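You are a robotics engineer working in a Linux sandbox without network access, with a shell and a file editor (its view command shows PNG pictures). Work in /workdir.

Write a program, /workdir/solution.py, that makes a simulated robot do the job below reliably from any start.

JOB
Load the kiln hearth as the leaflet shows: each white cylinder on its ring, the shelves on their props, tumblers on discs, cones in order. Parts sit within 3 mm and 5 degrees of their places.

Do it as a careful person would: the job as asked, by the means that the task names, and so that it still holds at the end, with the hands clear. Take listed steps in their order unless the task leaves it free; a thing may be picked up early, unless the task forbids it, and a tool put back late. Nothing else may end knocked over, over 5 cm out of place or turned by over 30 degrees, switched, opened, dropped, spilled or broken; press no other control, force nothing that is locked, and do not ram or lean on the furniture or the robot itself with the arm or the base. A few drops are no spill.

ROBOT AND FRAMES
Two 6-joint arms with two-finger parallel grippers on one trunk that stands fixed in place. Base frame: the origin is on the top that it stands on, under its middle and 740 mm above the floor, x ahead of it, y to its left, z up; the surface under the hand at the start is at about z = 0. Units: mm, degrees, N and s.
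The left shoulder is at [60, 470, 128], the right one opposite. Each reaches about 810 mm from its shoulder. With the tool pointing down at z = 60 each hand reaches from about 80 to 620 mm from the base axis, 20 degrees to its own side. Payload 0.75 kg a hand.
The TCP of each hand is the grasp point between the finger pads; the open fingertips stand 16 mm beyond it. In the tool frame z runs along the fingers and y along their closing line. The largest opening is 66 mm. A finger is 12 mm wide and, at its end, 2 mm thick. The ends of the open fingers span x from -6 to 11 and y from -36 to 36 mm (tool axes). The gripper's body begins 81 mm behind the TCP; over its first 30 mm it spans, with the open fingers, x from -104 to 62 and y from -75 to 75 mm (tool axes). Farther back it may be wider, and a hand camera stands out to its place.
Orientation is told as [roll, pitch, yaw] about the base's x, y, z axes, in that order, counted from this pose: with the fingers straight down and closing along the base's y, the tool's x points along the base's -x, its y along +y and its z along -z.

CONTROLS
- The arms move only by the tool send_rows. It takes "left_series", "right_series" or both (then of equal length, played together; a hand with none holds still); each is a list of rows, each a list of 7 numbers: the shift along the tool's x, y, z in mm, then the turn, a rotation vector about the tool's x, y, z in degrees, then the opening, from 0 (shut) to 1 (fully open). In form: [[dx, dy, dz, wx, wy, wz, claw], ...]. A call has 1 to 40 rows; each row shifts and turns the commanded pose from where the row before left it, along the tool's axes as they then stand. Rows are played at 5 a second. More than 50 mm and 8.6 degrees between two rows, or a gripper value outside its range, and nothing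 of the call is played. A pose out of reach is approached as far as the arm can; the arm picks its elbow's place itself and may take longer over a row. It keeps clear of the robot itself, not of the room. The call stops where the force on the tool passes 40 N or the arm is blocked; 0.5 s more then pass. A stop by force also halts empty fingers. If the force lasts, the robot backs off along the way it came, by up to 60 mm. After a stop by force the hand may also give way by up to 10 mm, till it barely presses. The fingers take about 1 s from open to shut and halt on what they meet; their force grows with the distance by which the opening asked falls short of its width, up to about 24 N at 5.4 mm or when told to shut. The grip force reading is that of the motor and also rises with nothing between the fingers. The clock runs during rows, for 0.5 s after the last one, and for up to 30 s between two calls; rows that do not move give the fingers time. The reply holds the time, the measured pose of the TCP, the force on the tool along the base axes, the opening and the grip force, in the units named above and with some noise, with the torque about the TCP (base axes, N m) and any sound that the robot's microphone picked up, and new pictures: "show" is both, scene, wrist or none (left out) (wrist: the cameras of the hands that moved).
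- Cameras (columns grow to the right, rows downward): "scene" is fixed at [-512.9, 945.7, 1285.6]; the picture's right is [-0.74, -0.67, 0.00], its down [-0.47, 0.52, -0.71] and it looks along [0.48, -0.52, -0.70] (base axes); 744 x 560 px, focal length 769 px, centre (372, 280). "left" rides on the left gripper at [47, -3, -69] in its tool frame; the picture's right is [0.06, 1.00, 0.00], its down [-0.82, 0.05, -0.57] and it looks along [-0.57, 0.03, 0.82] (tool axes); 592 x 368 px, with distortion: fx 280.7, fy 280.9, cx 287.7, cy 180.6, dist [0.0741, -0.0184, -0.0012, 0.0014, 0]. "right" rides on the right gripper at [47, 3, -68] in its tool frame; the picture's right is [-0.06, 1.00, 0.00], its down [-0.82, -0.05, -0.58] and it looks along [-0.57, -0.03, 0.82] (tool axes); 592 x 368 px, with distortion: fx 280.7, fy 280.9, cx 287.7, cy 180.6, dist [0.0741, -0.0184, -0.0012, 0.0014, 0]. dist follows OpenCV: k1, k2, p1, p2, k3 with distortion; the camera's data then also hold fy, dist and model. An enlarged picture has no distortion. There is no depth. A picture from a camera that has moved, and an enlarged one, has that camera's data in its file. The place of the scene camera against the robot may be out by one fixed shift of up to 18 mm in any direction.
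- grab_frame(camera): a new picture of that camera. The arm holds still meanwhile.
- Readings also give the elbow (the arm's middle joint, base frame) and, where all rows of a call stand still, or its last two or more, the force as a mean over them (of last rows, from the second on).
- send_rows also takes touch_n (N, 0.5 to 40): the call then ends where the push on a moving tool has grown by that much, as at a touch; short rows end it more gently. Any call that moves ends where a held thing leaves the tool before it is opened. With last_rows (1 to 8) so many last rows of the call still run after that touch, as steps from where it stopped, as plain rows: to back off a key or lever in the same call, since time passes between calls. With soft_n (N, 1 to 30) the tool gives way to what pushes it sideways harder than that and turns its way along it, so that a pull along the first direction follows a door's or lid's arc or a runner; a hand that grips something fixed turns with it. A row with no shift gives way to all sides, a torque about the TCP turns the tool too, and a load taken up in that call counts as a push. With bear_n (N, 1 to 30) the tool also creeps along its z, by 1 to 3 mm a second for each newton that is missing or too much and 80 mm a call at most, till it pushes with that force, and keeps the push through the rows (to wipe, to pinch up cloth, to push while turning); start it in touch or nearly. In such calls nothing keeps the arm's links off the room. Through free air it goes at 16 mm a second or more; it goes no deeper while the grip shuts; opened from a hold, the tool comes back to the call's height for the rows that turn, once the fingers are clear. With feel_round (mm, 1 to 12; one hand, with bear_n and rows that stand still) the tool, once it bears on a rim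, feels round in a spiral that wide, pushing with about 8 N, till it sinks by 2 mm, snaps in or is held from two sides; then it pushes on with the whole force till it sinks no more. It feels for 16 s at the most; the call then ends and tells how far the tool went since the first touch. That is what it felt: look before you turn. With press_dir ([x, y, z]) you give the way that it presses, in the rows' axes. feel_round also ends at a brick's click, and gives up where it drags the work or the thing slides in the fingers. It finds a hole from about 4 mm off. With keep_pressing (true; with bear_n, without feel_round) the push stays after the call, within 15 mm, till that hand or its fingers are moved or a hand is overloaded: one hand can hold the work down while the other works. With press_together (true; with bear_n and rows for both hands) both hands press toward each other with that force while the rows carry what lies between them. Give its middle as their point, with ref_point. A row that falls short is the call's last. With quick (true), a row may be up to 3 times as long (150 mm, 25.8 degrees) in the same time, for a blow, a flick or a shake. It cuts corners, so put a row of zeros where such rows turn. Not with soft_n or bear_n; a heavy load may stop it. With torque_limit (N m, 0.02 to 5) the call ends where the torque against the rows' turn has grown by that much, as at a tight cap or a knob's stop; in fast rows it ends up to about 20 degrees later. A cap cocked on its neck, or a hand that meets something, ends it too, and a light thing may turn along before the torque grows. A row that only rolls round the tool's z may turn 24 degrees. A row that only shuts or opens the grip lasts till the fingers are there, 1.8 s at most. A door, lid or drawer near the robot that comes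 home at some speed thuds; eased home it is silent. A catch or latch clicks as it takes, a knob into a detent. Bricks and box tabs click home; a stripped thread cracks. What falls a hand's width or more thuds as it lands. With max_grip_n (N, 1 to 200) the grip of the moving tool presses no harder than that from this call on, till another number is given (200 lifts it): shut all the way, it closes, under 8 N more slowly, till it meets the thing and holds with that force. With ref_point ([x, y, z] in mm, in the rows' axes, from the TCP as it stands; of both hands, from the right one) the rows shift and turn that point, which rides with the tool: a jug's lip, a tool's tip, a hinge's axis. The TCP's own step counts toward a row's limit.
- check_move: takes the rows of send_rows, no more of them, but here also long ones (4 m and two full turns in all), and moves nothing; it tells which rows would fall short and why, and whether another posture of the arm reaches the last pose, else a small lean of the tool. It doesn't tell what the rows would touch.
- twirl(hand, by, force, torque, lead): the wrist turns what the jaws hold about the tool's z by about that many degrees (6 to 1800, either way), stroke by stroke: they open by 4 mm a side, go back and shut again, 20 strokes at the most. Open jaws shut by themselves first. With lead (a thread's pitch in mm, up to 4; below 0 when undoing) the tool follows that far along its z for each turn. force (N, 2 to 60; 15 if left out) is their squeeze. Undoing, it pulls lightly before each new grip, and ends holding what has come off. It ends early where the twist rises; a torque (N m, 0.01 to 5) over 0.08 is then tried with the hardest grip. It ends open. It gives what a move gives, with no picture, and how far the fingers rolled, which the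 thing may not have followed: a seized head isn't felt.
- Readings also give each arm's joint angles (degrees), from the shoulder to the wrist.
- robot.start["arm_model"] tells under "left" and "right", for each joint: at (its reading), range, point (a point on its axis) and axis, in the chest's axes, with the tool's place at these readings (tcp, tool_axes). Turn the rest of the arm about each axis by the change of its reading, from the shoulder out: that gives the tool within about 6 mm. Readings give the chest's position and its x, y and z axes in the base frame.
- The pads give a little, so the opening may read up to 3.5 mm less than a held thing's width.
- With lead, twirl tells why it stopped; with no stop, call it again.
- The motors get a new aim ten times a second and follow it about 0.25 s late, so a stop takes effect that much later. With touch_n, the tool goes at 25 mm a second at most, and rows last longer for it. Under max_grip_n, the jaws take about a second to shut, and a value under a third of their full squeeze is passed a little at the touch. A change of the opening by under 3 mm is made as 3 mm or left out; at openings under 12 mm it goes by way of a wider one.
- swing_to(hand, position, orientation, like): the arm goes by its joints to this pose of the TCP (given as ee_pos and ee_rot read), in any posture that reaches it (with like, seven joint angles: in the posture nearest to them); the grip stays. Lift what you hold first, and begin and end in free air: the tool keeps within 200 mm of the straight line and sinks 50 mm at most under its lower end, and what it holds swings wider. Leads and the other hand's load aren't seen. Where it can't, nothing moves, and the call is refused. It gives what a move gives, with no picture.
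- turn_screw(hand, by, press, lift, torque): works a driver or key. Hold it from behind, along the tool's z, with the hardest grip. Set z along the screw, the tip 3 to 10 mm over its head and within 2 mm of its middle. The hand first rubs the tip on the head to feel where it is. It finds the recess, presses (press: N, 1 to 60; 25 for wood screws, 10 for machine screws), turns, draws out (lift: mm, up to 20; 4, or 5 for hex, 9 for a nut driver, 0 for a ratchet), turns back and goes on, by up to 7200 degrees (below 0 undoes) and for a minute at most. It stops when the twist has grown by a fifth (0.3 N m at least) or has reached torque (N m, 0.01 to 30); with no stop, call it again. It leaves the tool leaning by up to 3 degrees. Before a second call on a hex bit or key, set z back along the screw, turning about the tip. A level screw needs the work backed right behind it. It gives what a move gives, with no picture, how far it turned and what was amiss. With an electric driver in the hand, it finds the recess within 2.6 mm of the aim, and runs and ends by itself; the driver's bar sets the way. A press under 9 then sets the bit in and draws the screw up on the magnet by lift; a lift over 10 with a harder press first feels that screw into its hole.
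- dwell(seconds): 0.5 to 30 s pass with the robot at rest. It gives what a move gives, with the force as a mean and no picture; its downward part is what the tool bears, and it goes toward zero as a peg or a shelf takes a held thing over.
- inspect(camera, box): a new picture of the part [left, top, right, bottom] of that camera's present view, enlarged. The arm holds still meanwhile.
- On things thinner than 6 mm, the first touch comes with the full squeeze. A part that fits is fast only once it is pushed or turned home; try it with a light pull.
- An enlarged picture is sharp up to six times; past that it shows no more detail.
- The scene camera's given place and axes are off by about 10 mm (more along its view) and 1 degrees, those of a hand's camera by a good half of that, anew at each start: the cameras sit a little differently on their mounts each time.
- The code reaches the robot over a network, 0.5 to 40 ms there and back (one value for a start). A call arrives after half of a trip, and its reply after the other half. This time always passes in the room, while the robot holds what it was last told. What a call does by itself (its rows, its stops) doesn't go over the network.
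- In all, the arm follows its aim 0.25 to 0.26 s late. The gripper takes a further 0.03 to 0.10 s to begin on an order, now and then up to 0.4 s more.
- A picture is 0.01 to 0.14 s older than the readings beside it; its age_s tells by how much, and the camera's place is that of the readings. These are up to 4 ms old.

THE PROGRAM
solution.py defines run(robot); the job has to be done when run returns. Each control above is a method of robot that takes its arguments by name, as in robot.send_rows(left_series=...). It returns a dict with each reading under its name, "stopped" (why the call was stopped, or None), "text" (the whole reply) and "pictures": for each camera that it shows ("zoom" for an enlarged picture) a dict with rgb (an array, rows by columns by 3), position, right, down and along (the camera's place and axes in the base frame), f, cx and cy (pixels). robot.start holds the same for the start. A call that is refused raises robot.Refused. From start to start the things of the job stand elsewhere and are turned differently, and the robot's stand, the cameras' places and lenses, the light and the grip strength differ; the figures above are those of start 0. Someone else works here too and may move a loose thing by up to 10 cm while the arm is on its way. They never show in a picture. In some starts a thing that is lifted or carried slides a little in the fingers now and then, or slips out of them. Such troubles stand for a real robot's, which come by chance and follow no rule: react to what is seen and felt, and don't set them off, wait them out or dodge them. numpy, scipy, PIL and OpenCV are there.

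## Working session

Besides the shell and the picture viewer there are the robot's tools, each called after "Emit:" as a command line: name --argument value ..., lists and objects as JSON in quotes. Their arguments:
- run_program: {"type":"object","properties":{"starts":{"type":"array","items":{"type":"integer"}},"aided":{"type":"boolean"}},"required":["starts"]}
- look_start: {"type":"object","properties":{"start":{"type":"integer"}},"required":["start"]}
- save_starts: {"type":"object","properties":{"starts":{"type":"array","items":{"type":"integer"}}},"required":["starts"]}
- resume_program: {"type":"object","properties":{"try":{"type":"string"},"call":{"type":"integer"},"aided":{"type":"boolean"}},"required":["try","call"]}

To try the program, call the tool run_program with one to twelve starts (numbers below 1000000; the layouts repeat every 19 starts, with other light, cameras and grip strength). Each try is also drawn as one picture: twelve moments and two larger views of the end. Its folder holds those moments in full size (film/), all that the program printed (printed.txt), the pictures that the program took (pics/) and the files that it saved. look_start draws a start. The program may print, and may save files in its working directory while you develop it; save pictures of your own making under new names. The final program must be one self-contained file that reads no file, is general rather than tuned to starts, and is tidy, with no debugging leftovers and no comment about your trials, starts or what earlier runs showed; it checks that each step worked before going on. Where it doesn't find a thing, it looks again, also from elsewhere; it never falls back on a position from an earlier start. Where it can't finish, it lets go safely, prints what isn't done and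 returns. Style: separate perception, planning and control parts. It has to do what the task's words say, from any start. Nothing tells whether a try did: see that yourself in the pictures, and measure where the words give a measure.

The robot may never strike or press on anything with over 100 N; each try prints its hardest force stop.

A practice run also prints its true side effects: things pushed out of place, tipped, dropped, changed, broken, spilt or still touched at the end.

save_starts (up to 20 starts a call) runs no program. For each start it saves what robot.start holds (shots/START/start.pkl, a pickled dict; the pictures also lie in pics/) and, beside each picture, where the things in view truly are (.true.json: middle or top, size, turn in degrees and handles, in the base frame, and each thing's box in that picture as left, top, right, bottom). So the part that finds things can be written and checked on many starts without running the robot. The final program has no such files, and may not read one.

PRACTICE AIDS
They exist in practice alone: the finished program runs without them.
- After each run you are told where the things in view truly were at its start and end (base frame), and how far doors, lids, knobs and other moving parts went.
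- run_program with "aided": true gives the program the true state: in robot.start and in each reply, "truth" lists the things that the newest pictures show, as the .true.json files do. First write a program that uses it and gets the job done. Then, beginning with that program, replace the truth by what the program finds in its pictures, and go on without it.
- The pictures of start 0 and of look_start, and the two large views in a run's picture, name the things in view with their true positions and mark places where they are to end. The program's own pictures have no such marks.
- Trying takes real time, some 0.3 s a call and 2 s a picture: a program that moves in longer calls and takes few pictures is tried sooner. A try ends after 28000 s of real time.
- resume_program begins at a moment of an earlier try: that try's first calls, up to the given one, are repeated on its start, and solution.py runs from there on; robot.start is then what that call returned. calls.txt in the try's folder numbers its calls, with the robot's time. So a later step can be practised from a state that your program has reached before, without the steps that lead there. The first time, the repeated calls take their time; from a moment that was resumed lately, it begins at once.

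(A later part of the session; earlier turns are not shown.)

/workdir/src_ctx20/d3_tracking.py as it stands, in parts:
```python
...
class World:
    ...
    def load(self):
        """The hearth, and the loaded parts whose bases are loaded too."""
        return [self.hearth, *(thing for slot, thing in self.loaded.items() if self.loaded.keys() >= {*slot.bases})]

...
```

View /workdir/runs/071_start442/film.png

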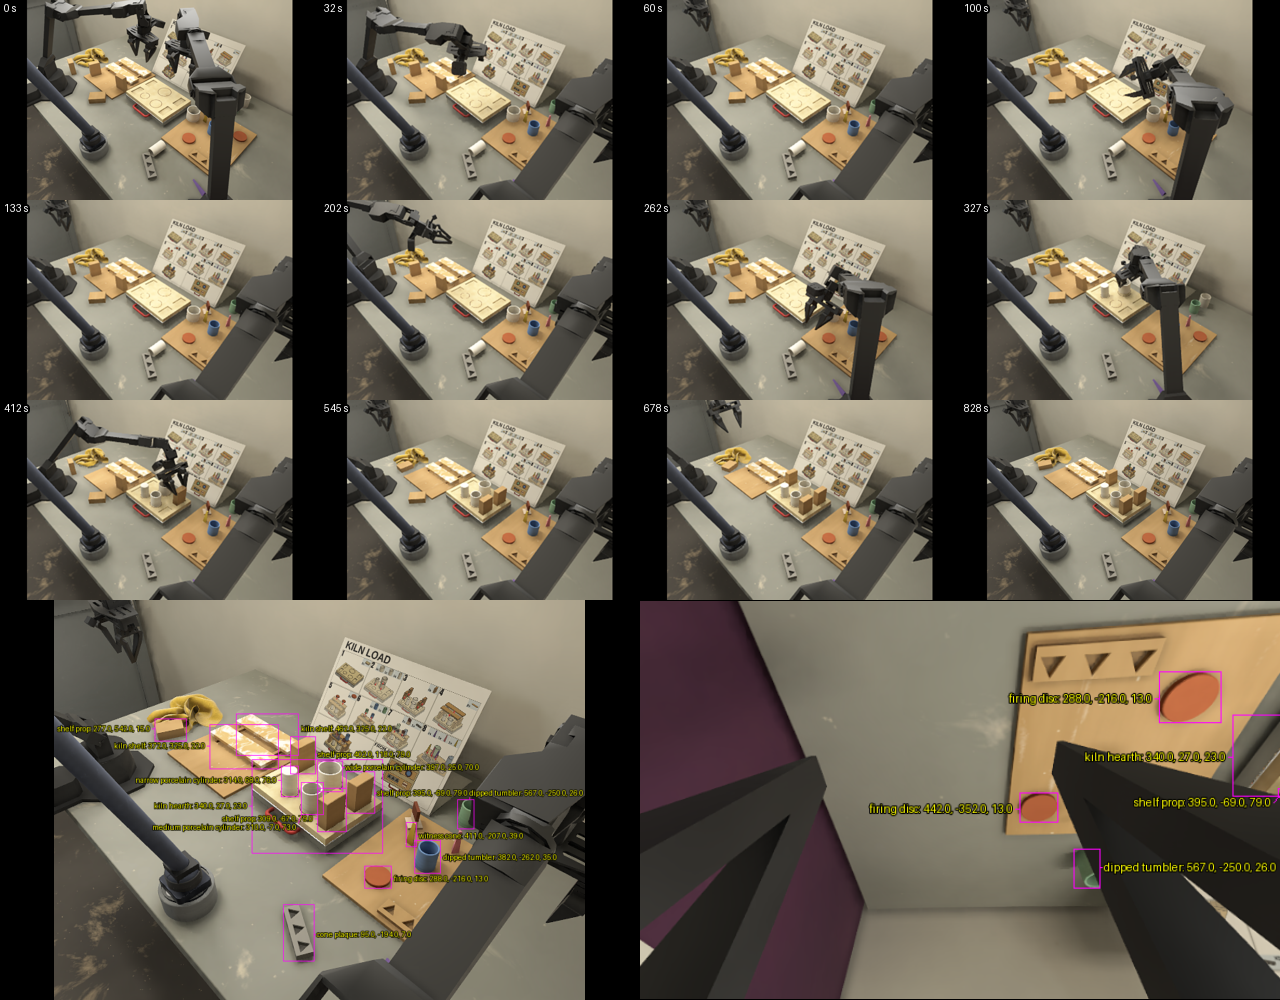

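```bash
cd /workdir; sed -n 330,716p runs/071_start442/calls.txt | cut -c1-110 | awk 'NR%1==0' | head -400 | cut -c1-70 | paste - - - | head -140; ls runs/071_start442/pics | wc -l; ls runs/071_start442/pics | tail -60 | tr '\n' ' '
```

```text
330 368.0 s inspect	331 368.0 s inspect	332 368.1 s inspect
333 370.6 s send_rows	334 370.6 s inspect	335 370.6 s inspect
336 370.6 s inspect	337 372.3 s send_rows	338 373.4 s send_rows
339 374.6 s send_rows	340 375.9 s send_rows	341 375.9 s inspect
342 375.9 s inspect	343 375.9 s inspect	344 377.4 s send_rows
345 379.9 s send_rows	346 379.9 s inspect	347 380.0 s inspect
348 380.0 s inspect	349 386.6 s send_rows	350 390.3 s send_rows
351 390.3 s inspect	352 390.4 s inspect	353 390.4 s inspect
354 392.5 s send_rows	355 392.5 s inspect	356 395.1 s send_rows
357 395.1 s inspect	358 396.2 s send_rows	359 397.6 s send_rows
360 399.1 s send_rows	361 399.1 s inspect	362 401.8 s send_rows
363 401.8 s inspect	364 407.9 s send_rows	365 407.9 s inspect
366 407.9 s inspect	367 407.9 s inspect	368 407.9 s inspect
369 410.1 s send_rows	370 410.1 s inspect	371 410.1 s inspect
372 410.1 s inspect	373 411.6 s send_rows	374 413.1 s send_rows
375 414.5 s send_rows	376 415.6 s send_rows	377 416.8 s send_rows
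378 418.3 s send_rows	379 419.8 s send_rows	380 419.8 s inspect
381 419.8 s inspect	382 419.8 s inspect	383 421.3 s send_rows
384 423.9 s send_rows	385 423.9 s inspect	386 423.9 s inspect
387 423.9 s inspect	388 429.5 s send_rows	389 429.5 s inspect
390 429.6 s inspect	391 429.6 s inspect	392 431.9 s send_rows
393 431.9 s inspect	394 434.3 s send_rows	395 434.3 s inspect
396 435.5 s send_rows	397 436.8 s send_rows	398 438.3 s send_rows
399 438.3 s inspect	400 441.1 s send_rows	401 441.1 s inspect
402 443.9 s send_rows	403 446.5 s send_rows	404 448.4 s send_rows
405 448.4 s inspect	406 448.4 s inspect	407 448.4 s inspect
408 448.5 s inspect	409 450.8 s send_rows	410 450.8 s inspect
411 450.9 s inspect	412 450.9 s inspect	413 450.9 s inspect
414 454.2 s send_rows	415 454.3 s inspect	416 454.3 s inspect
417 454.3 s inspect	418 454.3 s inspect	419 459.1 s send_rows
420 459.1 s inspect	421 459.1 s inspect	422 459.2 s inspect
423 459.2 s inspect	424 462.6 s send_rows	425 465.7 s send_rows
426 465.7 s inspect	427 465.7 s inspect	428 465.8 s inspect
429 465.8 s inspect	430 469.2 s send_rows	431 474.3 s send_rows
432 474.3 s inspect	433 474.4 s inspect	434 474.4 s inspect
435 476.4 s send_rows	436 476.4 s inspect	437 477.8 s send_rows
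438 478.9 s send_rows	439 481.5 s send_rows	440 481.5 s inspect
441 482.9 s send_rows	442 484.2 s send_rows	443 484.2 s inspect
444 486.9 s send_rows	445 486.9 s inspect	446 493.7 s send_rows
447 493.7 s inspect	448 493.8 s inspect	449 493.8 s inspect
450 493.8 s inspect	451 495.9 s send_rows	452 495.9 s inspect
453 495.9 s inspect	454 496.0 s inspect	455 497.6 s send_rows
456 498.9 s send_rows	457 500.0 s send_rows	458 501.1 s send_rows
459 502.3 s send_rows	460 503.8 s send_rows	461 505.3 s send_rows
462 505.3 s inspect	463 505.3 s inspect	464 505.3 s inspect
465 506.9 s send_rows	466 509.4 s send_rows	467 509.4 s inspect
468 509.4 s inspect	469 509.5 s inspect	470 516.9 s send_rows
471 516.9 s inspect	472 518.9 s send_rows	473 518.9 s inspect
474 520.7 s send_rows	475 522.0 s send_rows	476 523.3 s send_rows
477 525.8 s send_rows	478 525.8 s inspect	479 527.2 s send_rows
480 528.3 s send_rows	481 529.9 s send_rows	482 531.2 s send_rows
483 531.2 s inspect	484 533.8 s send_rows	485 536.3 s send_rows
486 539.0 s send_rows	487 539.0 s inspect	488 539.0 s inspect
489 539.0 s inspect	490 539.0 s inspect	491 540.6 s send_rows
492 540.6 s inspect	493 540.6 s inspect	494 540.6 s inspect
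495 540.6 s inspect	496 545.2 s send_rows	497 545.2 s inspect
498 545.2 s inspect	499 545.2 s inspect	500 545.2 s inspect
501 553.8 s send_rows	502 553.8 s inspect	503 555.8 s send_rows
504 555.8 s inspect	505 558.4 s send_rows	506 558.4 s inspect
507 559.8 s send_rows	508 561.6 s send_rows	509 561.6 s inspect
510 564.3 s send_rows	511 564.3 s inspect	512 568.6 s send_rows
513 568.6 s inspect	514 568.6 s inspect	515 571.0 s send_rows
516 571.0 s inspect	517 572.8 s send_rows	518 573.9 s send_rows
519 575.2 s send_rows	520 575.2 s inspect	521 576.6 s send_rows
522 579.1 s send_rows	523 579.1 s inspect	524 586.0 s send_rows
525 586.0 s inspect	526 588.2 s send_rows	527 588.2 s inspect
528 589.6 s send_rows	529 592.1 s send_rows	530 592.1 s inspect
531 593.3 s send_rows	532 594.4 s send_rows	533 596.2 s send_rows
534 597.5 s send_rows	535 597.5 s inspect	536 600.2 s send_rows
537 600.2 s inspect	538 609.2 s send_rows	539 612.1 s send_rows
540 612.1 s inspect	541 612.1 s inspect	542 612.2 s inspect
543 612.2 s inspect	544 614.5 s send_rows	545 614.5 s inspect
546 614.6 s inspect	547 614.6 s inspect	548 616.6 s send_rows
549 617.7 s send_rows	550 619.2 s send_rows	551 620.7 s send_rows
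552 620.7 s inspect	553 620.7 s inspect	554 620.8 s inspect
555 622.3 s send_rows	556 624.8 s send_rows	557 624.8 s inspect
558 624.8 s inspect	559 624.9 s inspect	560 634.4 s send_rows
561 634.4 s inspect	562 636.4 s send_rows	563 636.4 s inspect
564 637.8 s send_rows	565 638.9 s send_rows	566 641.6 s send_rows
567 641.6 s inspect	568 643.0 s send_rows	569 644.1 s send_rows
570 645.4 s send_rows	571 647.3 s send_rows	572 649.5 s send_rows
573 651.4 s send_rows	574 653.3 s send_rows	575 655.2 s send_rows
576 657.1 s send_rows	577 659.0 s send_rows	578 661.0 s send_rows
579 662.9 s send_rows	580 664.8 s send_rows	581 666.7 s send_rows
582 668.6 s send_rows	583 670.0 s send_rows	584 672.5 s send_rows
585 674.8 s send_rows	586 674.8 s inspect	587 674.9 s inspect
588 674.9 s inspect	589 674.9 s inspect	590 678.0 s send_rows
591 678.1 s inspect	592 678.1 s inspect	593 678.1 s inspect
594 678.1 s inspect	595 681.9 s send_rows	596 681.9 s inspect
597 681.9 s inspect	598 681.9 s inspect	599 682.0 s inspect
600 692.1 s send_rows	601 692.1 s inspect	602 694.1 s send_rows
603 694.1 s inspect	604 695.3 s send_rows	605 696.4 s send_rows
606 699.0 s send_rows	607 699.0 s inspect	608 700.3 s send_rows
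609 701.4 s send_rows	610 702.6 s send_rows	611 703.7 s send_rows
612 705.2 s send_rows	613 707.1 s send_rows	614 709.0 s send_rows
615 711.0 s send_rows	616 712.9 s send_rows	617 714.8 s send_rows
618 716.7 s send_rows	619 718.6 s send_rows	620 720.7 s send_rows
621 722.9 s send_rows	622 724.8 s send_rows	623 726.1 s send_rows
624 728.6 s send_rows	625 731.6 s send_rows	626 731.6 s inspect
627 731.6 s inspect	628 731.6 s inspect	629 731.6 s inspect
630 733.4 s send_rows	631 733.4 s inspect	632 733.4 s inspect
633 733.5 s inspect	634 733.5 s inspect	635 737.6 s send_rows
636 737.6 s inspect	637 737.7 s inspect	638 737.7 s inspect
639 737.7 s inspect	640 748.8 s send_rows	641 748.8 s inspect
642 750.9 s send_rows	643 750.9 s inspect	644 752.2 s send_rows
645 754.8 s send_rows	646 754.8 s inspect	647 755.9 s send_rows
648 757.0 s send_rows	649 758.4 s send_rows	650 760.1 s send_rows
651 761.8 s send_rows	652 763.7 s send_rows	653 765.4 s send_rows
654 767.1 s send_rows	655 768.5 s send_rows	656 771.0 s send_rows
657 773.4 s send_rows	658 773.4 s inspect	659 773.4 s inspect
660 773.4 s inspect	661 773.4 s inspect	662 775.6 s send_rows
663 775.6 s inspect	664 775.6 s inspect	665 775.6 s inspect
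666 775.6 s inspect	667 779.6 s send_rows	668 779.6 s inspect
669 779.7 s inspect	670 779.7 s inspect	671 779.7 s inspect
672 790.0 s send_rows	673 790.0 s inspect	674 790.1 s inspect
675 790.1 s inspect	676 790.1 s inspect	677 794.1 s send_rows
678 794.1 s inspect	679 794.1 s inspect	680 794.1 s inspect
681 794.1 s inspect	682 798.7 s send_rows	683 798.7 s inspect
684 798.7 s inspect	685 798.8 s inspect	686 798.8 s inspect
687 808.8 s send_rows	688 808.8 s inspect	689 808.8 s inspect
690 808.8 s inspect	691 808.8 s inspect	692 811.0 s send_rows
693 811.0 s inspect	694 811.0 s inspect	695 811.1 s inspect
696 811.1 s inspect	697 814.0 s send_rows	698 814.0 s inspect
699 814.1 s inspect	700 814.1 s inspect	701 814.1 s inspect
702 823.7 s send_rows	703 823.7 s inspect	704 823.7 s inspect
705 823.8 s inspect	706 823.8 s inspect	707 826.0 s send_rows
708 826.0 s inspect	709 826.0 s inspect	710 826.0 s inspect
711 826.0 s inspect	712 827.8 s send_rows	713 827.8 s inspect
714 827.8 s inspect	715 827.8 s inspect	716 827.9 s inspect
850
724_zoom.json 724_zoom.png 725_zoom.json 725_zoom.png 728_zoom.json 728_zoom.png 729_zoom.json 729_zoom.png 730_zoom.json 730_zoom.png 731_zoom.json 731_zoom.png 733_zoom.json 733_zoom.png 734_zoom.json 734_zoom.png 735_zoom.json 735_zoom.png 736_zoom.json 736_zoom.png 738_zoom.json 738_zoom.png 739_zoom.json 739_zoom.png 740_zoom.json 740_zoom.png 741_zoom.json 741_zoom.png 743_zoom.json 743_zoom.png 744_zoom.json 744_zoom.png 745_zoom.json 745_zoom.png 746_zoom.json 746_zoom.png 748_zoom.json 748_zoom.png 749_zoom.json 749_zoom.png 750_zoom.json 750_zoom.png 751_zoom.json 751_zoom.png 753_zoom.json 753_zoom.png 754_zoom.json 754_zoom.png 755_zoom.json 755_zoom.png 756_zoom.json 756_zoom.png 758_zoom.json 758_zoom.png 759_zoom.json 759_zoom.png 760_zoom.json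 760_zoom.png 761_zoom.json 761_zoom.png 
```

```bash
cd /workdir; cat dev/pm.py; ls runs/071_start442/film; wc -l src/*.py
```

```text
import sys,cv2,glob,numpy as np
run=sys.argv[1]; ims=[]
for n in sys.argv[2:]:
    f=glob.glob(f'/workdir/runs/{run}/pics/{n}_*.png')+glob.glob(f'/workdir/runs/{run}/pics/{int(n):03d}_*.png')
    if not f: continue
    im=cv2.imread(f[0]); h,w=im.shape[:2]; s=min(400/w,330/h); im=cv2.resize(im,None,fx=s,fy=s,interpolation=cv2.INTER_AREA)
    c=np.zeros((330,400,3),np.uint8); c[:im.shape[0],:im.shape[1]]=im
    cv2.putText(c,n,(4,16),0,0.55,(0,255,255),2); ims.append(c)
while len(ims)%4: ims.append(np.zeros((330,400,3),np.uint8))
cv2.imwrite('/workdir/pics/m.png',np.vstack([np.hstack(ims[i:i+4]) for i in range(0,len(ims),4)]))
00_0s.png
01_32s.png
02_60s.png
03_100s.png
04_133s.png
05_202s.png
06_262s.png
07_327s.png
08_412s.png
09_545s.png
10_678s.png
11_828s.png
   375 src/a_geometry.py
   167 src/b1_robot.py
   255 src/b2_things.py
   315 src/c_vision.py
   179 src/d1_calibration.py
   415 src/d2_finder.py
   264 src/d3_tracking.py
   136 src/e1_routes.py
   218 src/e2_grasps.py
   294 src/e3_transfers.py
   157 src/f1_arm.py
    62 src/g1_cell.py
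   205 src/g2_survey.py
   327 src/g3_handling.py
   148 src/h_job.py
  3517 total
```

```bash
cd /workdir; ls runs/071_start442/pics | grep png | awk -F_ '{print $1}' | tr '\n' ' ' | cut -c1-2500; echo; python - <<'E'
import json,glob
for f in sorted(glob.glob('/workdir/runs/071_start442/pics/*.json')):
    n=int(f.split('/')[-1].split('_')[0])
    if 510<=n<=690:
        d=json.load(open(f)); 
        p=d.get('position')
        if p and p[2]<1000: print(n,[round(x) for x in p],[round(x,2) for x in d['along']], d.get('time_s'))
E
```

```text
000 000 000 006 007 010 012 015 017 020 022 025 028 030 033 037 040 042 045 047 050 053 055 058 060 063 064 066 067 068 069 072 073 074 075 077 078 079 080 082 083 084 085 088 089 090 091 093 094 095 096 100 101 102 103 105 106 107 108 111 112 113 114 116 117 118 119 121 122 123 124 126 127 128 129 132 133 134 135 136 137 138 139 140 141 142 143 144 145 146 148 149 150 151 152 153 157 158 159 160 162 163 164 165 167 168 169 170 173 174 175 176 178 179 180 181 183 184 185 186 188 189 190 191 195 196 197 198 200 201 202 203 205 206 207 208 211 212 213 214 216 217 218 219 221 222 223 224 226 227 228 229 232 233 234 235 236 237 238 239 240 241 242 243 244 245 246 248 249 250 251 252 253 257 258 259 261 264 269 272 275 276 277 278 281 282 283 289 290 291 294 295 296 298 299 300 303 306 311 313 315 316 317 318 321 322 323 331 332 333 336 337 338 341 342 343 345 351 355 357 360 361 362 363 365 366 367 372 373 374 377 378 379 383 384 385 387 389 393 395 397 398 399 400 402 403 404 413 414 415 418 419 420 422 423 424 426 429 433 435 439 440 441 442 444 445 446 447 449 450 451 452 455 456 457 458 461 462 463 464 467 468 469 471 475 479 481 483 484 485 486 488 489 490 498 499 500 503 504 505 508 510 515 520 524 525 526 527 529 530 531 532 535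 536 537 538 540 542 544 547 549 551 552 554 559 562 564 566 569 574 576 580 581 582 583 585 586 587 592 593 594 597 598 599 601 603 608 627 628 629 630 633 634 635 636 638 639 640 641 643 645 649 669 670 671 672 674 675 676 677 679 680 681 682 684 686 690 702 703 704 705 707 708 709 710 712 713 714 715 717 718 719 720 722 723 724 725 728 729 730 731 733 734 735 736 738 739 740 741 743 744 745 746 748 749 750 751 753 754 755 756 758 759 760 761 

510 [200, 520, 210] [0.07, 0.21, -0.98] None
515 [199, 520, 159] [0.06, 0.23, -0.97] None
520 [198, 522, 156] [0.07, 0.24, -0.97] None
524 [243, 504, 368] [-0.13, 0.08, -0.99] None
525 [243, 504, 368] [-0.13, 0.08, -0.99] None
526 [243, 504, 368] [-0.13, 0.08, -0.99] None
527 [243, 504, 368] [-0.13, 0.08, -0.99] None
529 [224, 484, 366] [-0.06, 0.13, -0.99] None
530 [224, 484, 366] [-0.06, 0.13, -0.99] None
531 [224, 484, 366] [-0.06, 0.13, -0.99] None
532 [224, 484, 366] [-0.06, 0.13, -0.99] None
535 [-191, -531, 676] [0.55, 0.54, -0.64] None
536 [-191, -531, 676] [0.55, 0.54, -0.64] None
537 [-191, -531, 676] [0.55, 0.54, -0.64] None
538 [-191, -531, 676] [0.55, 0.54, -0.64] None
540 [142, 260, 205] [0.33, -0.25, -0.91] None
542 [139, 261, 153] [0.34, -0.26, -0.91] None
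544 [140, 259, 102] [0.34, -0.25, -0.91] None
547 [139, 259, 98] [0.34, -0.25, -0.91] None
549 [139, 260, 151] [0.33, -0.24, -0.91] None
551 [126, 212, 156] [0.32, 0.22, -0.92] None
552 [126, 212, 156] [0.32, 0.22, -0.92] None
554 [127, 211, 111] [0.32, 0.22, -0.92] None
559 [127, 211, 101] [0.32, 0.22, -0.92] None
562 [126, 211, 157] [0.32, 0.21, -0.92] None
564 [288, 308, 130] [-0.8, -0.54, -0.24] None
566 [227, 275, 100] [-0.8, -0.55, -0.24] None
569 [225, 273, 49] [-0.8, -0.55, -0.24] None
574 [227, 274, 44] [-0.8, -0.55, -0.24] None
576 [228, 274, 98] [-0.8, -0.55, -0.23] None
580 [408, 152, 222] [-0.05, -0.29, -0.96] None
581 [408, 152, 222] [-0.05, -0.29, -0.96] None
582 [408, 152, 222] [-0.05, -0.29, -0.96] None
583 [-191, -531, 676] [0.55, 0.54, -0.64] None
585 [409, 154, 184] [-0.04, -0.29, -0.96] None
586 [409, 154, 184] [-0.04, -0.29, -0.96] None
587 [-191, -531, 676] [0.55, 0.54, -0.64] None
592 [410, 155, 168] [-0.04, -0.3, -0.95] None
593 [410, 155, 168] [-0.04, -0.3, -0.95] None
594 [-191, -531, 676] [0.55, 0.54, -0.64] None
597 [412, 156, 221] [-0.05, -0.3, -0.95] None
598 [412, 156, 221] [-0.05, -0.3, -0.95] None
599 [-191, -531, 676] [0.55, 0.54, -0.64] None
601 [174, 540, 214] [0.56, 0.21, -0.8] None
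603 [177, 545, 157] [0.54, 0.2, -0.82] None
608 [176, 542, 108] [0.53, 0.22, -0.81] None
627 [160, 433, 337] [0.45, -0.02, -0.89] None
628 [160, 433, 337] [0.45, -0.02, -0.89] None
629 [160, 433, 337] [0.45, -0.02, -0.89] None
630 [160, 433, 337] [0.45, -0.02, -0.89] None
633 [281, 378, 364] [0.08, 0.11, -0.99] None
634 [281, 378, 364] [0.08, 0.11, -0.99] None
635 [281, 378, 364] [0.08, 0.11, -0.99] None
636 [281, 378, 364] [0.08, 0.11, -0.99] None
638 [-191, -531, 676] [0.55, 0.54, -0.64] None
639 [-191, -531, 676] [0.55, 0.54, -0.64] None
640 [-191, -531, 676] [0.55, 0.54, -0.64] None
641 [-191, -531, 676] [0.55, 0.54, -0.64] None
643 [299, 472, 221] [0.07, -0.07, -0.99] None
645 [295, 469, 166] [0.08, -0.07, -0.99] None
649 [294, 469, 118] [0.08, -0.06, -0.99] None
669 [264, 517, 357] [-0.15, 0.04, -0.99] None
670 [264, 517, 357] [-0.15, 0.04, -0.99] None
671 [264, 517, 357] [-0.15, 0.04, -0.99] None
672 [264, 517, 357] [-0.15, 0.04, -0.99] None
674 [264, 574, 360] [-0.14, -0.12, -0.98] None
675 [264, 574, 360] [-0.14, -0.12, -0.98] None
676 [264, 574, 360] [-0.15, -0.12, -0.98] None
677 [264, 574, 360] [-0.15, -0.12, -0.98] None
679 [-191, -531, 676] [0.55, 0.54, -0.64] None
680 [-191, -531, 676] [0.55, 0.54, -0.64] None
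681 [-191, -531, 676] [0.55, 0.54, -0.64] None
682 [-191, -531, 676] [0.55, 0.54, -0.64] None
684 [268, 485, 220] [0.03, -0.12, -0.99] None
686 [267, 483, 165] [0.04, -0.11, -0.99] None
690 [266, 486, 116] [0.05, -0.11, -0.99] None
```

```bash
cd /workdir; cat src/h_job.py
```

```text
# ======================================================================================================
# The job
# ======================================================================================================

class Job:
    """Loads the leaflet's places in their order, and checks each."""

    MOST_STEPS = 18   # for any one place

    def __init__(self, robot):
        self.cell = Cell(robot)
        self.world = self.cell.world
        self.surveyor = Surveyor(self.cell)
        self.planner = Planner(self.world, self.cell.arms)
        self.steps, self.placings, self.impasses = Counter(), Counter(), Counter()
        self.past_slots, self.uncovered = [], False

    @property
    def open_slots(self):
        return [slot for slot in PLAN if slot not in self.world.loaded]

    def prepare(self):
        self.surveyor.calibrate()
        self.surveyor.survey()

    def choose(self, slot):
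        """The next transfer for a slot. If there is none, its parts are looked at anew; every fourth time, None."""
        world = self.world
        while True:
            if not any(thing.kind is slot.kind for thing in world.loose):
                self.surveyor.search_everywhere()
            transfer = self.planner.precaution() or self.planner.next_transfer(slot)
            while not transfer and world.trim_clutter(slot.kind):
                transfer = self.planner.next_transfer(slot)
            transfer = transfer or self.planner.next_push(slot)
            self.impasses[slot] += not transfer
            if transfer or self.impasses[slot] % 4 == 0:
                return transfer
            log("NOTE no transfer")  # dev
            for thing in [thing for thing in world.loose if thing.kind is slot.kind or thing in world.strays]:
                if thing in world.parts:
                    world.forget(thing)
                    self.surveyor.search(thing.position)

    def uncover(self, slot):
        """Take the shelves off again, once, to look under them for a slot's part."""
        def shelves():
            return [thing for thing in self.world.loaded.values() if thing.kind is SHELF]

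        if self.uncovered or not shelves():
            raise Trouble(f"no {slot.kind.name} was found that the hands can take")
        self.uncovered = True
        for _ in range(self.MOST_STEPS):
            if shelves() and (transfer := self.planner.removal(shelves()[0])):
                self.carry_out(transfer, slot)
        self.surveyor.search(self.world.hearth.position)

    def dig_out(self, slot):
        """Unload what shuts in a slot's part, till that can be pushed free and laid on a free spot."""
        planner, spot = self.planner, self.world.hearth.position
        for _ in range(self.MOST_STEPS):
            things = [thing for thing in self.world.loose if thing.kind is slot.kind]
            if not things:
                return
            thing = min(things, key=lambda each: np.linalg.norm(each.position - spot))
            transfer = planner.removal(thing) or planner.push(thing) or planner.unloading(thing)
            if not transfer:
                raise Trouble(f"the hands can't take the {slot.kind.name} where it lies")
            if self.carry_out(transfer, slot) and transfer.thing is thing:
                return
            spot = thing.position

    def limit(self, slot):
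        """The share of the tolerance that a part may use: the more often it was placed, the more."""
        return min(0.58 + 0.08 * self.placings[slot], 0.93)

    def review(self):
        """Look the load over; a part of a past step, or one that others hold, stays unless beyond the tolerance."""
        free = [slot for slot, thing in self.world.loaded.items()
                if slot not in self.past_slots and not slot.depth and self.planner.topmost(thing) is thing]
        self.surveyor.review({slot: self.limit(slot) + 0.06 if slot in free else 1.0 for slot in PLAN})

    def advance(self, slot):
        """Count a part that is seen at a slot as loaded, or else make one transfer towards that."""
        self.steps[slot] += 1
        if self.steps[slot] > self.MOST_STEPS:
            raise Trouble(f"the {slot.name} could not be brought to its place")
        for thing in self.world.loose:
            if thing.kind is slot.kind and self.world.error(slot, thing) < self.limit(slot):
                return self.world.count_loaded(slot, thing)
        checkpoint(self)  # dev
        transfer = self.choose(slot)
        if transfer:
            return self.carry_out(transfer, slot)
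        return self.uncover(slot) if slot.kind in self.world.missing else self.dig_out(slot)

    def carry_out(self, transfer, slot):
        """Make a transfer; returns whether it worked. If not, take stock, and look the load over if it was near."""
        log(f"{slot.name}: {transfer.thing.kind.name} at {transfer.thing.position} by {transfer.arm.hand} tilt {angle_between(transfer.tool[:3, 2], -Z):.0f} skew {transfer.skew} cost {transfer.cost:.1f} final {transfer.final} to {transfer.goal[:3, 3]}")  # dev
        self.world.unload(transfer.thing)
        handler = Handler(self.cell, transfer, slot, self.placings[slot] > 0)
        try:
            handler.run()
            self.placings[slot] += transfer.final
            if transfer.final: log(f"RESULT {slot.name} {3 * self.world.error(slot, transfer.thing):.1f} mm {misplacement(transfer.thing, self.world.target(slot))[1]:.1f} deg")  # dev
        except Trouble as trouble:
            self.take_stock(transfer, trouble)
            if np.linalg.norm((handler.mishap - self.world.hearth.position)[:2]) < 220 + transfer.thing.shape.bounds[1]:
                self.review()
        return handler.mishap is None

    def take_stock(self, transfer, trouble):
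        """After a transfer has failed, find what has moved and note what to shun."""
        if isinstance(trouble, Shifted):
            self.surveyor.follow_hearth()
        else:
            self.planner.failures.append((transfer, 0.4 if isinstance(trouble, Lost) else 1.0))
        if isinstance(trouble, Lost):
            log("LOST", trouble)  # dev
            self.surveyor.search(trouble.near)

    def work(self):
        """Load everything in stages, and look the load over at the end of each."""
        for following in (SHELF, DISC, PLAQUE, YELLOW, None):
            stage = list(itertools.takewhile(lambda slot: slot.kind is not following, PLAN))
            while self.open_slots and self.open_slots[0] in stage:
                self.advance(self.open_slots[0])
                if not self.open_slots or self.open_slots[0] not in stage:
                    self.review()
            self.past_slots = [slot for slot in stage if slot.kind is not PLAQUE]   # the cones may yet shift that

    def withdraw(self):
        for arm in self.cell.arms:
            self.cell.park(arm)


def run(robot):
    job = Job(robot)
    try:
        job.prepare()
        job.work()
    except (Trouble, robot.Refused) as trouble:
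        print(f"Stopped: {trouble}.")
    job.withdraw()
    names = [slot.name for slot in job.open_slots]
    print(f"Not loaded: {', '.join(names)}." if names else "The hearth is loaded as the leaflet shows.")
```

```bash
cd /workdir; cat src/g3_handling.py
```

```text
# ======================================================================================================
# Control: picking and placing, guided by the cameras
# ======================================================================================================

NUDGES = np.vstack([np.zeros((2, 3)), at_height(polygon(0.8, 3), 0)])   # of the aim, on each try at a recess
HELD_UP = 4.5                              # by so much more than friction explains, an arm has met something
IN_HAND = (1.2, 0.3, 1.2, 0.5, 1.0, 0.7)   # the spread of a held part's pose, along the tool's axes


class Handler:
    """Carries out one transfer."""

    def __init__(self, cell, transfer, slot, anew):
        self.cell, self.world, self.transfer, self.slot = cell, cell.world, transfer, slot
        self.delicate = anew or slot.depth == SOCKET_DEPTH or cell.scene.is_low_over(transfer.goal[:3, 3])
        self.arm, self.thing = transfer.arm, transfer.thing
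        self.camera, self.calibrated = cell.cameras[self.arm], self.arm.model
        self.witness = cell.scene            # the camera that gives a second view of the placing
        self.width, self.opening = float(transfer.grasp.widths), float(transfer.grasp.openings)
        self.origin = self.thing.pose
        self.grip = self.first_grip = None   # the tool's pose in the frame of the part, while that is held
        self.mishap = None                   # where the tool was when trouble came

    @property
    def others(self):
        return self.world.bodies(self.thing)

    def lose(self, thing, why):
        self.world.forget(thing)
        raise Lost(f"the {thing.kind.name} {why}", thing.position)

    def check_surroundings(self, spot):
        """Make sure that the loose parts round a spot are still where they were."""
        near = [other for other in self.world.loose
                if other is not self.thing and np.linalg.norm(other.position - spot) < 200]
        if near:
            points = np.vstack([other.corners for other in near])
            views = [self.camera.view(points, 1.1), self.cell.scene.view(points, 1.1)]
            for other in near:
                if not still_there(views, other, self.world.bodies(other)):
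                    self.lose(other, "is no longer where it was")

    def sight_resting(self, views, reach):
        """Measure the part; as the level that it rests on is known, an error of height is the arm's."""
        arm, thing = self.arm, self.thing
        fit = fit_resting(views, thing, self.others, reach)
        found = part(thing.kind, fit.shift @ thing.pose)
        log(f"   sight {twist_between(thing.pose, found.pose)} sup {fit.support:.2f} ev {fit.evidence:.0f}"); snap("sight", views, [found], self.others)  # dev
        if fit.support < 0.4 and fit.expected > 25:
            self.lose(thing, "is not where it should be")
        thing.pose, thing.sure = seated(found), thing.sure or fit.support > 0.66
        if np.linalg.norm(turn_vector(fit.shift[:3, :3])) > 30 and thing.kind.turns:
            raise Trouble(f"the {thing.kind.name} is turned otherwise than it seemed")
        arm.model = arm.model.moved(make_pose(position=thing.position - found.position))

    def close_up(self, padding=1.4):
        return [self.camera.view(self.thing.corners, padding)]

    def approach(self):
        """Bring the open fingers round the part; returns the grasp in the part's frame."""
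        arm, thing, cell = self.arm, self.thing, self.cell
        grip = inverse(thing.pose) @ self.transfer.tool
        cell.make_way(arm)
        arm.asked_opening = self.opening
        cell.go(arm, arm.model.joints(lookout(arm.model, self.transfer.tool, self.opening, cell.obstacles(arm))))
        self.sight_resting(self.close_up(1.8), 8.0)
        self.check_surroundings(thing.position)
        if Relief(self.others).hand_room((thing.pose @ grip)[None], self.opening)[0] < 0.6 * TIGHTEST:
            raise Trouble(f"there is no room for that grasp on the {thing.kind.name}")
        up = way_out(thing.pose @ grip)
        arm.glide(shifted(thing.pose @ grip, HOVER * up), 20.0)
        self.sight_resting(self.close_up(), 4.0)
        arm.settle(shifted(thing.pose @ grip, HOVER * up), 1.2)
        arm.glide(shifted(thing.pose @ grip, 4 * up), 10.0)
        self.sight_resting(self.close_up(), 3.0)
        arm.settle(shifted(thing.pose @ grip, 4 * up), 0.9)
        if (arm.tool - thing.pose @ grip)[:3, 3] @ up > 4 + HELD_UP:
            raise Trouble(f"something holds the hand up on its way to the {thing.kind.name}")
        arm.glide(thing.pose @ grip, 3.0, free=False)
        log("   at grasp", twist_between(thing.pose @ grip, arm.tool))  # dev
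        return grip

    def grasp(self):
        """Shut the fingers on the part, and measure where that has left it."""
        def fit_righted(angle):
            righting = motion(np.append(centring, across * angle), transform(arm.tool, PADS))
            centred = Body(thing.shape, righting @ thing.pose)
            fit = register(views, [centred], centred.position, (0.7, 0.7, 0.3, 0.5, 0.5, 1.5), 1.5, self.others)
            fit.shift = fit.shift @ righting
            return fit

        arm, thing, skew, grip = self.arm, self.thing, self.transfer.skew, self.approach()
        arm.set_fingers(0)
        log(f"   gap {arm.opening:.1f} of {self.width:.1f}", twist_between(thing.pose @ grip, arm.tool))  # dev
        excess = 4.0 if thing.kind in CONES else 1.5 + 0.12 * abs(skew)
        if not arm.holding or not -4.5 < arm.opening - self.width < excess:
            raise Trouble(f"the fingers did not close squarely on the {thing.kind.name}")
        across, closing = arm.tool[:3, :2].T
        centring = closing * (closing @ twist_between(thing.pose @ grip, arm.tool)[:3])
        views = self.close_up()
        fit = max(map(fit_righted, np.linspace(0, skew, 1 + abs(int(skew)) // 2)), key=lambda each: each.merit)
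        log(f"   closed {twist_between(np.eye(4), inverse(arm.tool) @ fit.shift @ arm.tool, 9 * Z)} sup {fit.support:.2f} ev {fit.evidence:.0f}"); snap("closed", views, [Body(thing.shape, fit.shift @ thing.pose)], self.others)  # dev
        self.origin = thing.pose = fit.shift @ thing.pose
        self.grip = self.first_grip = inverse(thing.pose) @ arm.tool

    def push(self):
        """Push the part along with the fingertips, step by step and only while it yields."""
        arm, thing, shift = self.arm, self.thing, self.transfer.goal[:3, 3] - self.thing.position
        grip = self.approach()
        start = thing.pose @ grip
        for tool in straight_line(start, shifted(start, shift), 10.0)[1:]:
            arm.glide(tool, 4.0, free=False)
            log("   pushing", twist_between(tool, arm.tool)[:3], arm.force)  # dev
            if (tool - arm.tool)[:3, 3] @ unit(shift) > 5.5:
                break
        arm.back_off(-6 * unit(shift))
        thing.pose = shifted(thing.pose, (arm.tool - start)[:3, 3] * [1, 1, 0])
        self.lose(thing, "was pushed aside")

    def raise_part(self):
        self.move_part(shifted(self.thing.pose, HOVER * Z), 9.0)
        self.arm.model = self.calibrated
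        self.sight_held(self.close_up())

    def track(self):
        self.thing.pose = self.arm.tool @ inverse(self.grip)

    def move_part(self, pose, stride, within=None, free=True):
        """Take the held part in a straight line to a pose, and settle it there if a tolerance is given."""
        try:
            self.arm.glide(pose @ self.grip, stride, free)
            if within:
                self.arm.settle(pose @ self.grip, within)
        finally:
            self.track()

    def sight_held(self, views):
        arm, thing = self.arm, self.thing
        if not arm.holding:
            raise Trouble(f"the {thing.kind.name} slipped out")
        self.track()
        fit = fit_held(views, thing, arm.tool, self.first_grip, self.others)
        snap("held", views, [Body(thing.shape, fit.shift @ thing.pose)], self.others)  # dev
        self.adopt(fit)
        return fit

    def adopt(self, fit):
        """Take over a fit of the held part, if the pictures bear it out."""
        if fit.support > 0.4:
            self.thing.pose = fit.shift @ self.thing.pose
            self.grip = inverse(self.thing.pose) @ self.arm.tool

    def look_over_load(self):
        """Views of the part from the hand and from afar, lined up with the load; and the arm's error's covariance."""
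        arm, world, pivot = self.arm, self.world, transform(self.arm.tool, PADS)
        load, others = world.load, world.bodies(*world.load)
        near = [*self.close_up(), self.camera.view(np.vstack([body.corners for body in load]), 1.0)]
        place = part(self.thing.kind, world.target(self.slot))
        afar = [self.witness.view(np.vstack([self.thing.corners, place.corners]), 1.2)]
        fit = line_up(near, load, pivot, self.camera.DRIFT, 2.5, others)
        arm.model = arm.model.moved(inverse(fit.shift))
        check = line_up(afar, load, pivot, self.witness.DRIFT, 2.5, others)
        log(f"   drift {twist_between(np.eye(4), fit.shift, pivot)} sup {fit.support:.2f} ev {fit.evidence:.0f} scene {twist_between(np.eye(4), check.shift, pivot)[:3]} {check.support:.2f}/{check.evidence:.0f}"); snap("drift", [near[1], *afar], load, others)  # dev
        if max(fit.support, check.support) < 0.3 and fit.expected > 100:
            raise Shifted("the hearth is no longer where it was")
        if self.slot.depth and self.slot.bases:   # a socket leaves so little play that its plaque is measured each time
            plaque = world.loaded[self.slot.bases[0]]
            found = register(near, [plaque], plaque.position, (1, 1, 0.1, 0.05, 0.05, 1), 3.0, world.bodies(plaque))
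            log(f"   plaque {twist_between(np.eye(4), found.shift, plaque.position)} {found.support:.2f}/{found.evidence:.0f}")  # dev
            if found.support > 0.5:
                plaque.pose = found.shift @ plaque.pose
                line_up(afar, [plaque], pivot, (0.4, 0.4, 0.4, 0.02, 0.02, 0.02), 1.0, world.bodies(plaque))
        blank_edges([near[0], *afar], load, others, 0.8)
        return near[:1], afar, doubt(fit, self.camera.DRIFT)

    def sight_over_load(self):
        """Measure the held part against the load: with the hand's camera, and then what that leaves open from afar."""
        near, afar, spread = self.look_over_load()
        spread = spread + doubt(self.sight_held(near), tool_spread(self.arm.tool, IN_HAND))
        fit = fit_from_afar(afar, self.thing, transform(self.arm.tool, PADS), spread, self.others)
        log(f"   afar {twist_between(np.eye(4), fit.shift, fit.pivot)} {fit.support:.2f}/{fit.evidence:.0f}")  # dev
        self.adopt(fit)

    def bring_above(self, goals):
        """Carry the part over the best of the goals; returns that goal and the height from which to let go."""
        arm, thing, relief = self.arm, self.thing, Relief(self.others)
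        for _ in range(4):
            goal, drop = plan_placing(arm, thing, self.width, goals, relief)
            above = shifted(goal, HOVER * Z)
            if np.linalg.norm(twist_between(thing.pose, above)) < 10:
                return goal, drop
            self.cell.make_way(arm)
            self.cell.go(arm, arm.model.joints(above @ self.grip), thing)
            self.sight_held(self.close_up())
        raise Trouble(f"the {thing.kind.name} keeps moving in the fingers")

    def lower(self, pose, depth):
        """Bring the part down to a pose: without pressing on a level, and into a recess while it goes on sinking."""
        def height():
            return self.thing.position[2] - pose[2, 3]

        if not depth:
            self.move_part(shifted(pose, 0.007 * self.thing.shape.bounds[1] * Z), 3.0, free=False)
        before = np.inf
        while depth and 1.2 < height() < before - 0.7:
            before = height()
            self.move_part(shifted(pose, max(before - 4.5, -2.0) * Z), 3.0, free=False)

    def has_arrived(self, pose, depth, slack):
        """Whether the held part is near enough to a pose to be let go."""
        across, height, angle = map(np.linalg.norm, np.split(twist_between(pose, self.thing.pose), [2, 3]))
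        if depth:
            return angle < 3 * slack and across < 2 * slack and height < 0.4 * depth
        return angle < 3 * slack and across < slack and height < 3 * slack

    def set_down(self, pose, depth, slack):
        """Settle the part just over a pose and lower it; again, but for a socket, if friction has led it astray."""
        for growth in (1.0,) if depth == SOCKET_DEPTH else (1.0, 1.15, 1.3):
            self.move_part(shifted(pose, (depth + 2.8) * Z), 5.0, 0.6 * slack)
            above = twist_between(pose, self.thing.pose)  # dev
            if self.thing.position[2] - pose[2, 3] > depth + 5.3:   # something is in the way
                log("   in the way", above)  # dev
                break
            self.lower(pose, depth)
            log("   lowered", above[:3], twist_between(pose, self.thing.pose), self.arm.force)  # dev
            if self.has_arrived(pose, depth, growth * slack):
                break

    def aim(self, goal, final):
        """Measure the held part; returns the goal, brought up to date."""
        if not final:
            self.sight_held(self.close_up())
            return goal
        self.sight_over_load()
        return nearest_symmetry(self.thing.kind, self.world.target(self.slot), goal)

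    def place(self, goals, final):
        """Set the part down at one of the goals, let go once it is seen there, and see where it has come to rest."""
        depth, slack = (self.slot.depth, 0.9) if final else (0.0, 2.0)
        for attempt, nudge in enumerate(NUDGES):
            goal, drop = self.bring_above(goals)
            if not final:
                self.check_surroundings(goal[:3, 3])
            elif self.delicate:
                self.witness = self.cell.post_watch(self.arm, self.thing, goal)
                log("   witness", self.witness.name)  # dev
            for height in (12, 5) if depth == SOCKET_DEPTH else (12,):
                self.move_part(shifted(self.aim(goal, final), (drop + depth + height) * Z), 10.0)
            goal = self.aim(goal, final)
            self.set_down(shifted(goal, drop * Z + nudge * (depth > 0)), depth, slack)
            goal = self.aim(goal, final)
            log("   at goal", twist_between(shifted(goal, drop * Z), self.thing.pose))  # dev
            if self.has_arrived(shifted(goal, drop * Z), depth, slack * (1.9 + 0.3 * attempt)):
                return self.release(goal, final)
            self.lift()
        raise Trouble(f"the {self.thing.kind.name} does not go into its place")

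    def straighten(self, goal):
        """Set a part right where it lies, with its riders in it."""
        self.set_down(self.aim(goal, True), 0.0, 0.7)
        self.release(goal, True)

    def release(self, goal, final):
        self.let_go(goal)
        self.sight_resting(sum(self.look_over_load()[:2], []) if final else self.close_up(), 5.0)

    def lift(self):
        self.arm.back_off(HOVER * Z)
        self.track()

    def let_go(self, goal):
        self.arm.set_fingers(self.opening)
        self.thing.pose, self.grip = goal, None
        self.arm.back_off(HOVER * way_out(self.arm.tool))

    def put_aside(self):
        """Get rid of the held part: on a free spot, or where it was taken, or else on whatever lies under it."""
        thing, relief = self.thing, Relief(self.others)
        self.lift()
        for downs in (thing.kind.rests[:1], thing.kind.rests, None):
            goals = relay_poses(thing.kind, relief, self.world, thing.position, downs) if downs else self.origin[None]
            try:
                return self.place(goals, False)
            except Trouble as trouble:
                log("   put aside:", trouble)  # dev
                if self.grip is None:
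                    raise
                if not self.arm.holding:
                    return self.recover()
        with contextlib.suppress(Trouble):
            self.arm.back_off(Z * (relief.height(thing.corners) - thing.corners[:, 2]).max())
        self.track()
        self.let_go(thing.pose)
        self.lose(thing, "had to be let go")

    def recover(self):
        """After trouble, leave the hand empty and clear of the part."""
        arm = self.arm
        if self.grip is not None and arm.holding and not self.world.riders(self.thing):
            return self.put_aside()
        if arm.holding:
            arm.set_fingers(self.opening)
        if self.grip is not None:
            self.track()
        arm.back_off(HOVER * way_out(arm.tool))
        if self.grip is not None:
            self.lose(self.thing, "slipped out")

    def run(self):
        try:
            if not self.width:
                return self.push()
            self.grasp()
            if self.world.riders(self.thing):
                return self.straighten(self.transfer.goal)
            self.raise_part()
            self.place(self.transfer.goal[None], self.transfer.final)
        except Trouble as trouble:
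            log("TROUBLE", trouble)  # dev
            self.mishap = self.arm.tool[:3, 3]
            self.recover()
            raise
        finally:
            self.arm.model = self.calibrated
            self.cell.make_way(self.arm)
```

```bash
cd /workdir; python dev/pm.py 071_start442 510 515 520 524 529 601 603 608 627 633 643 649 669 684 690 702
```

```text
(no output)
```

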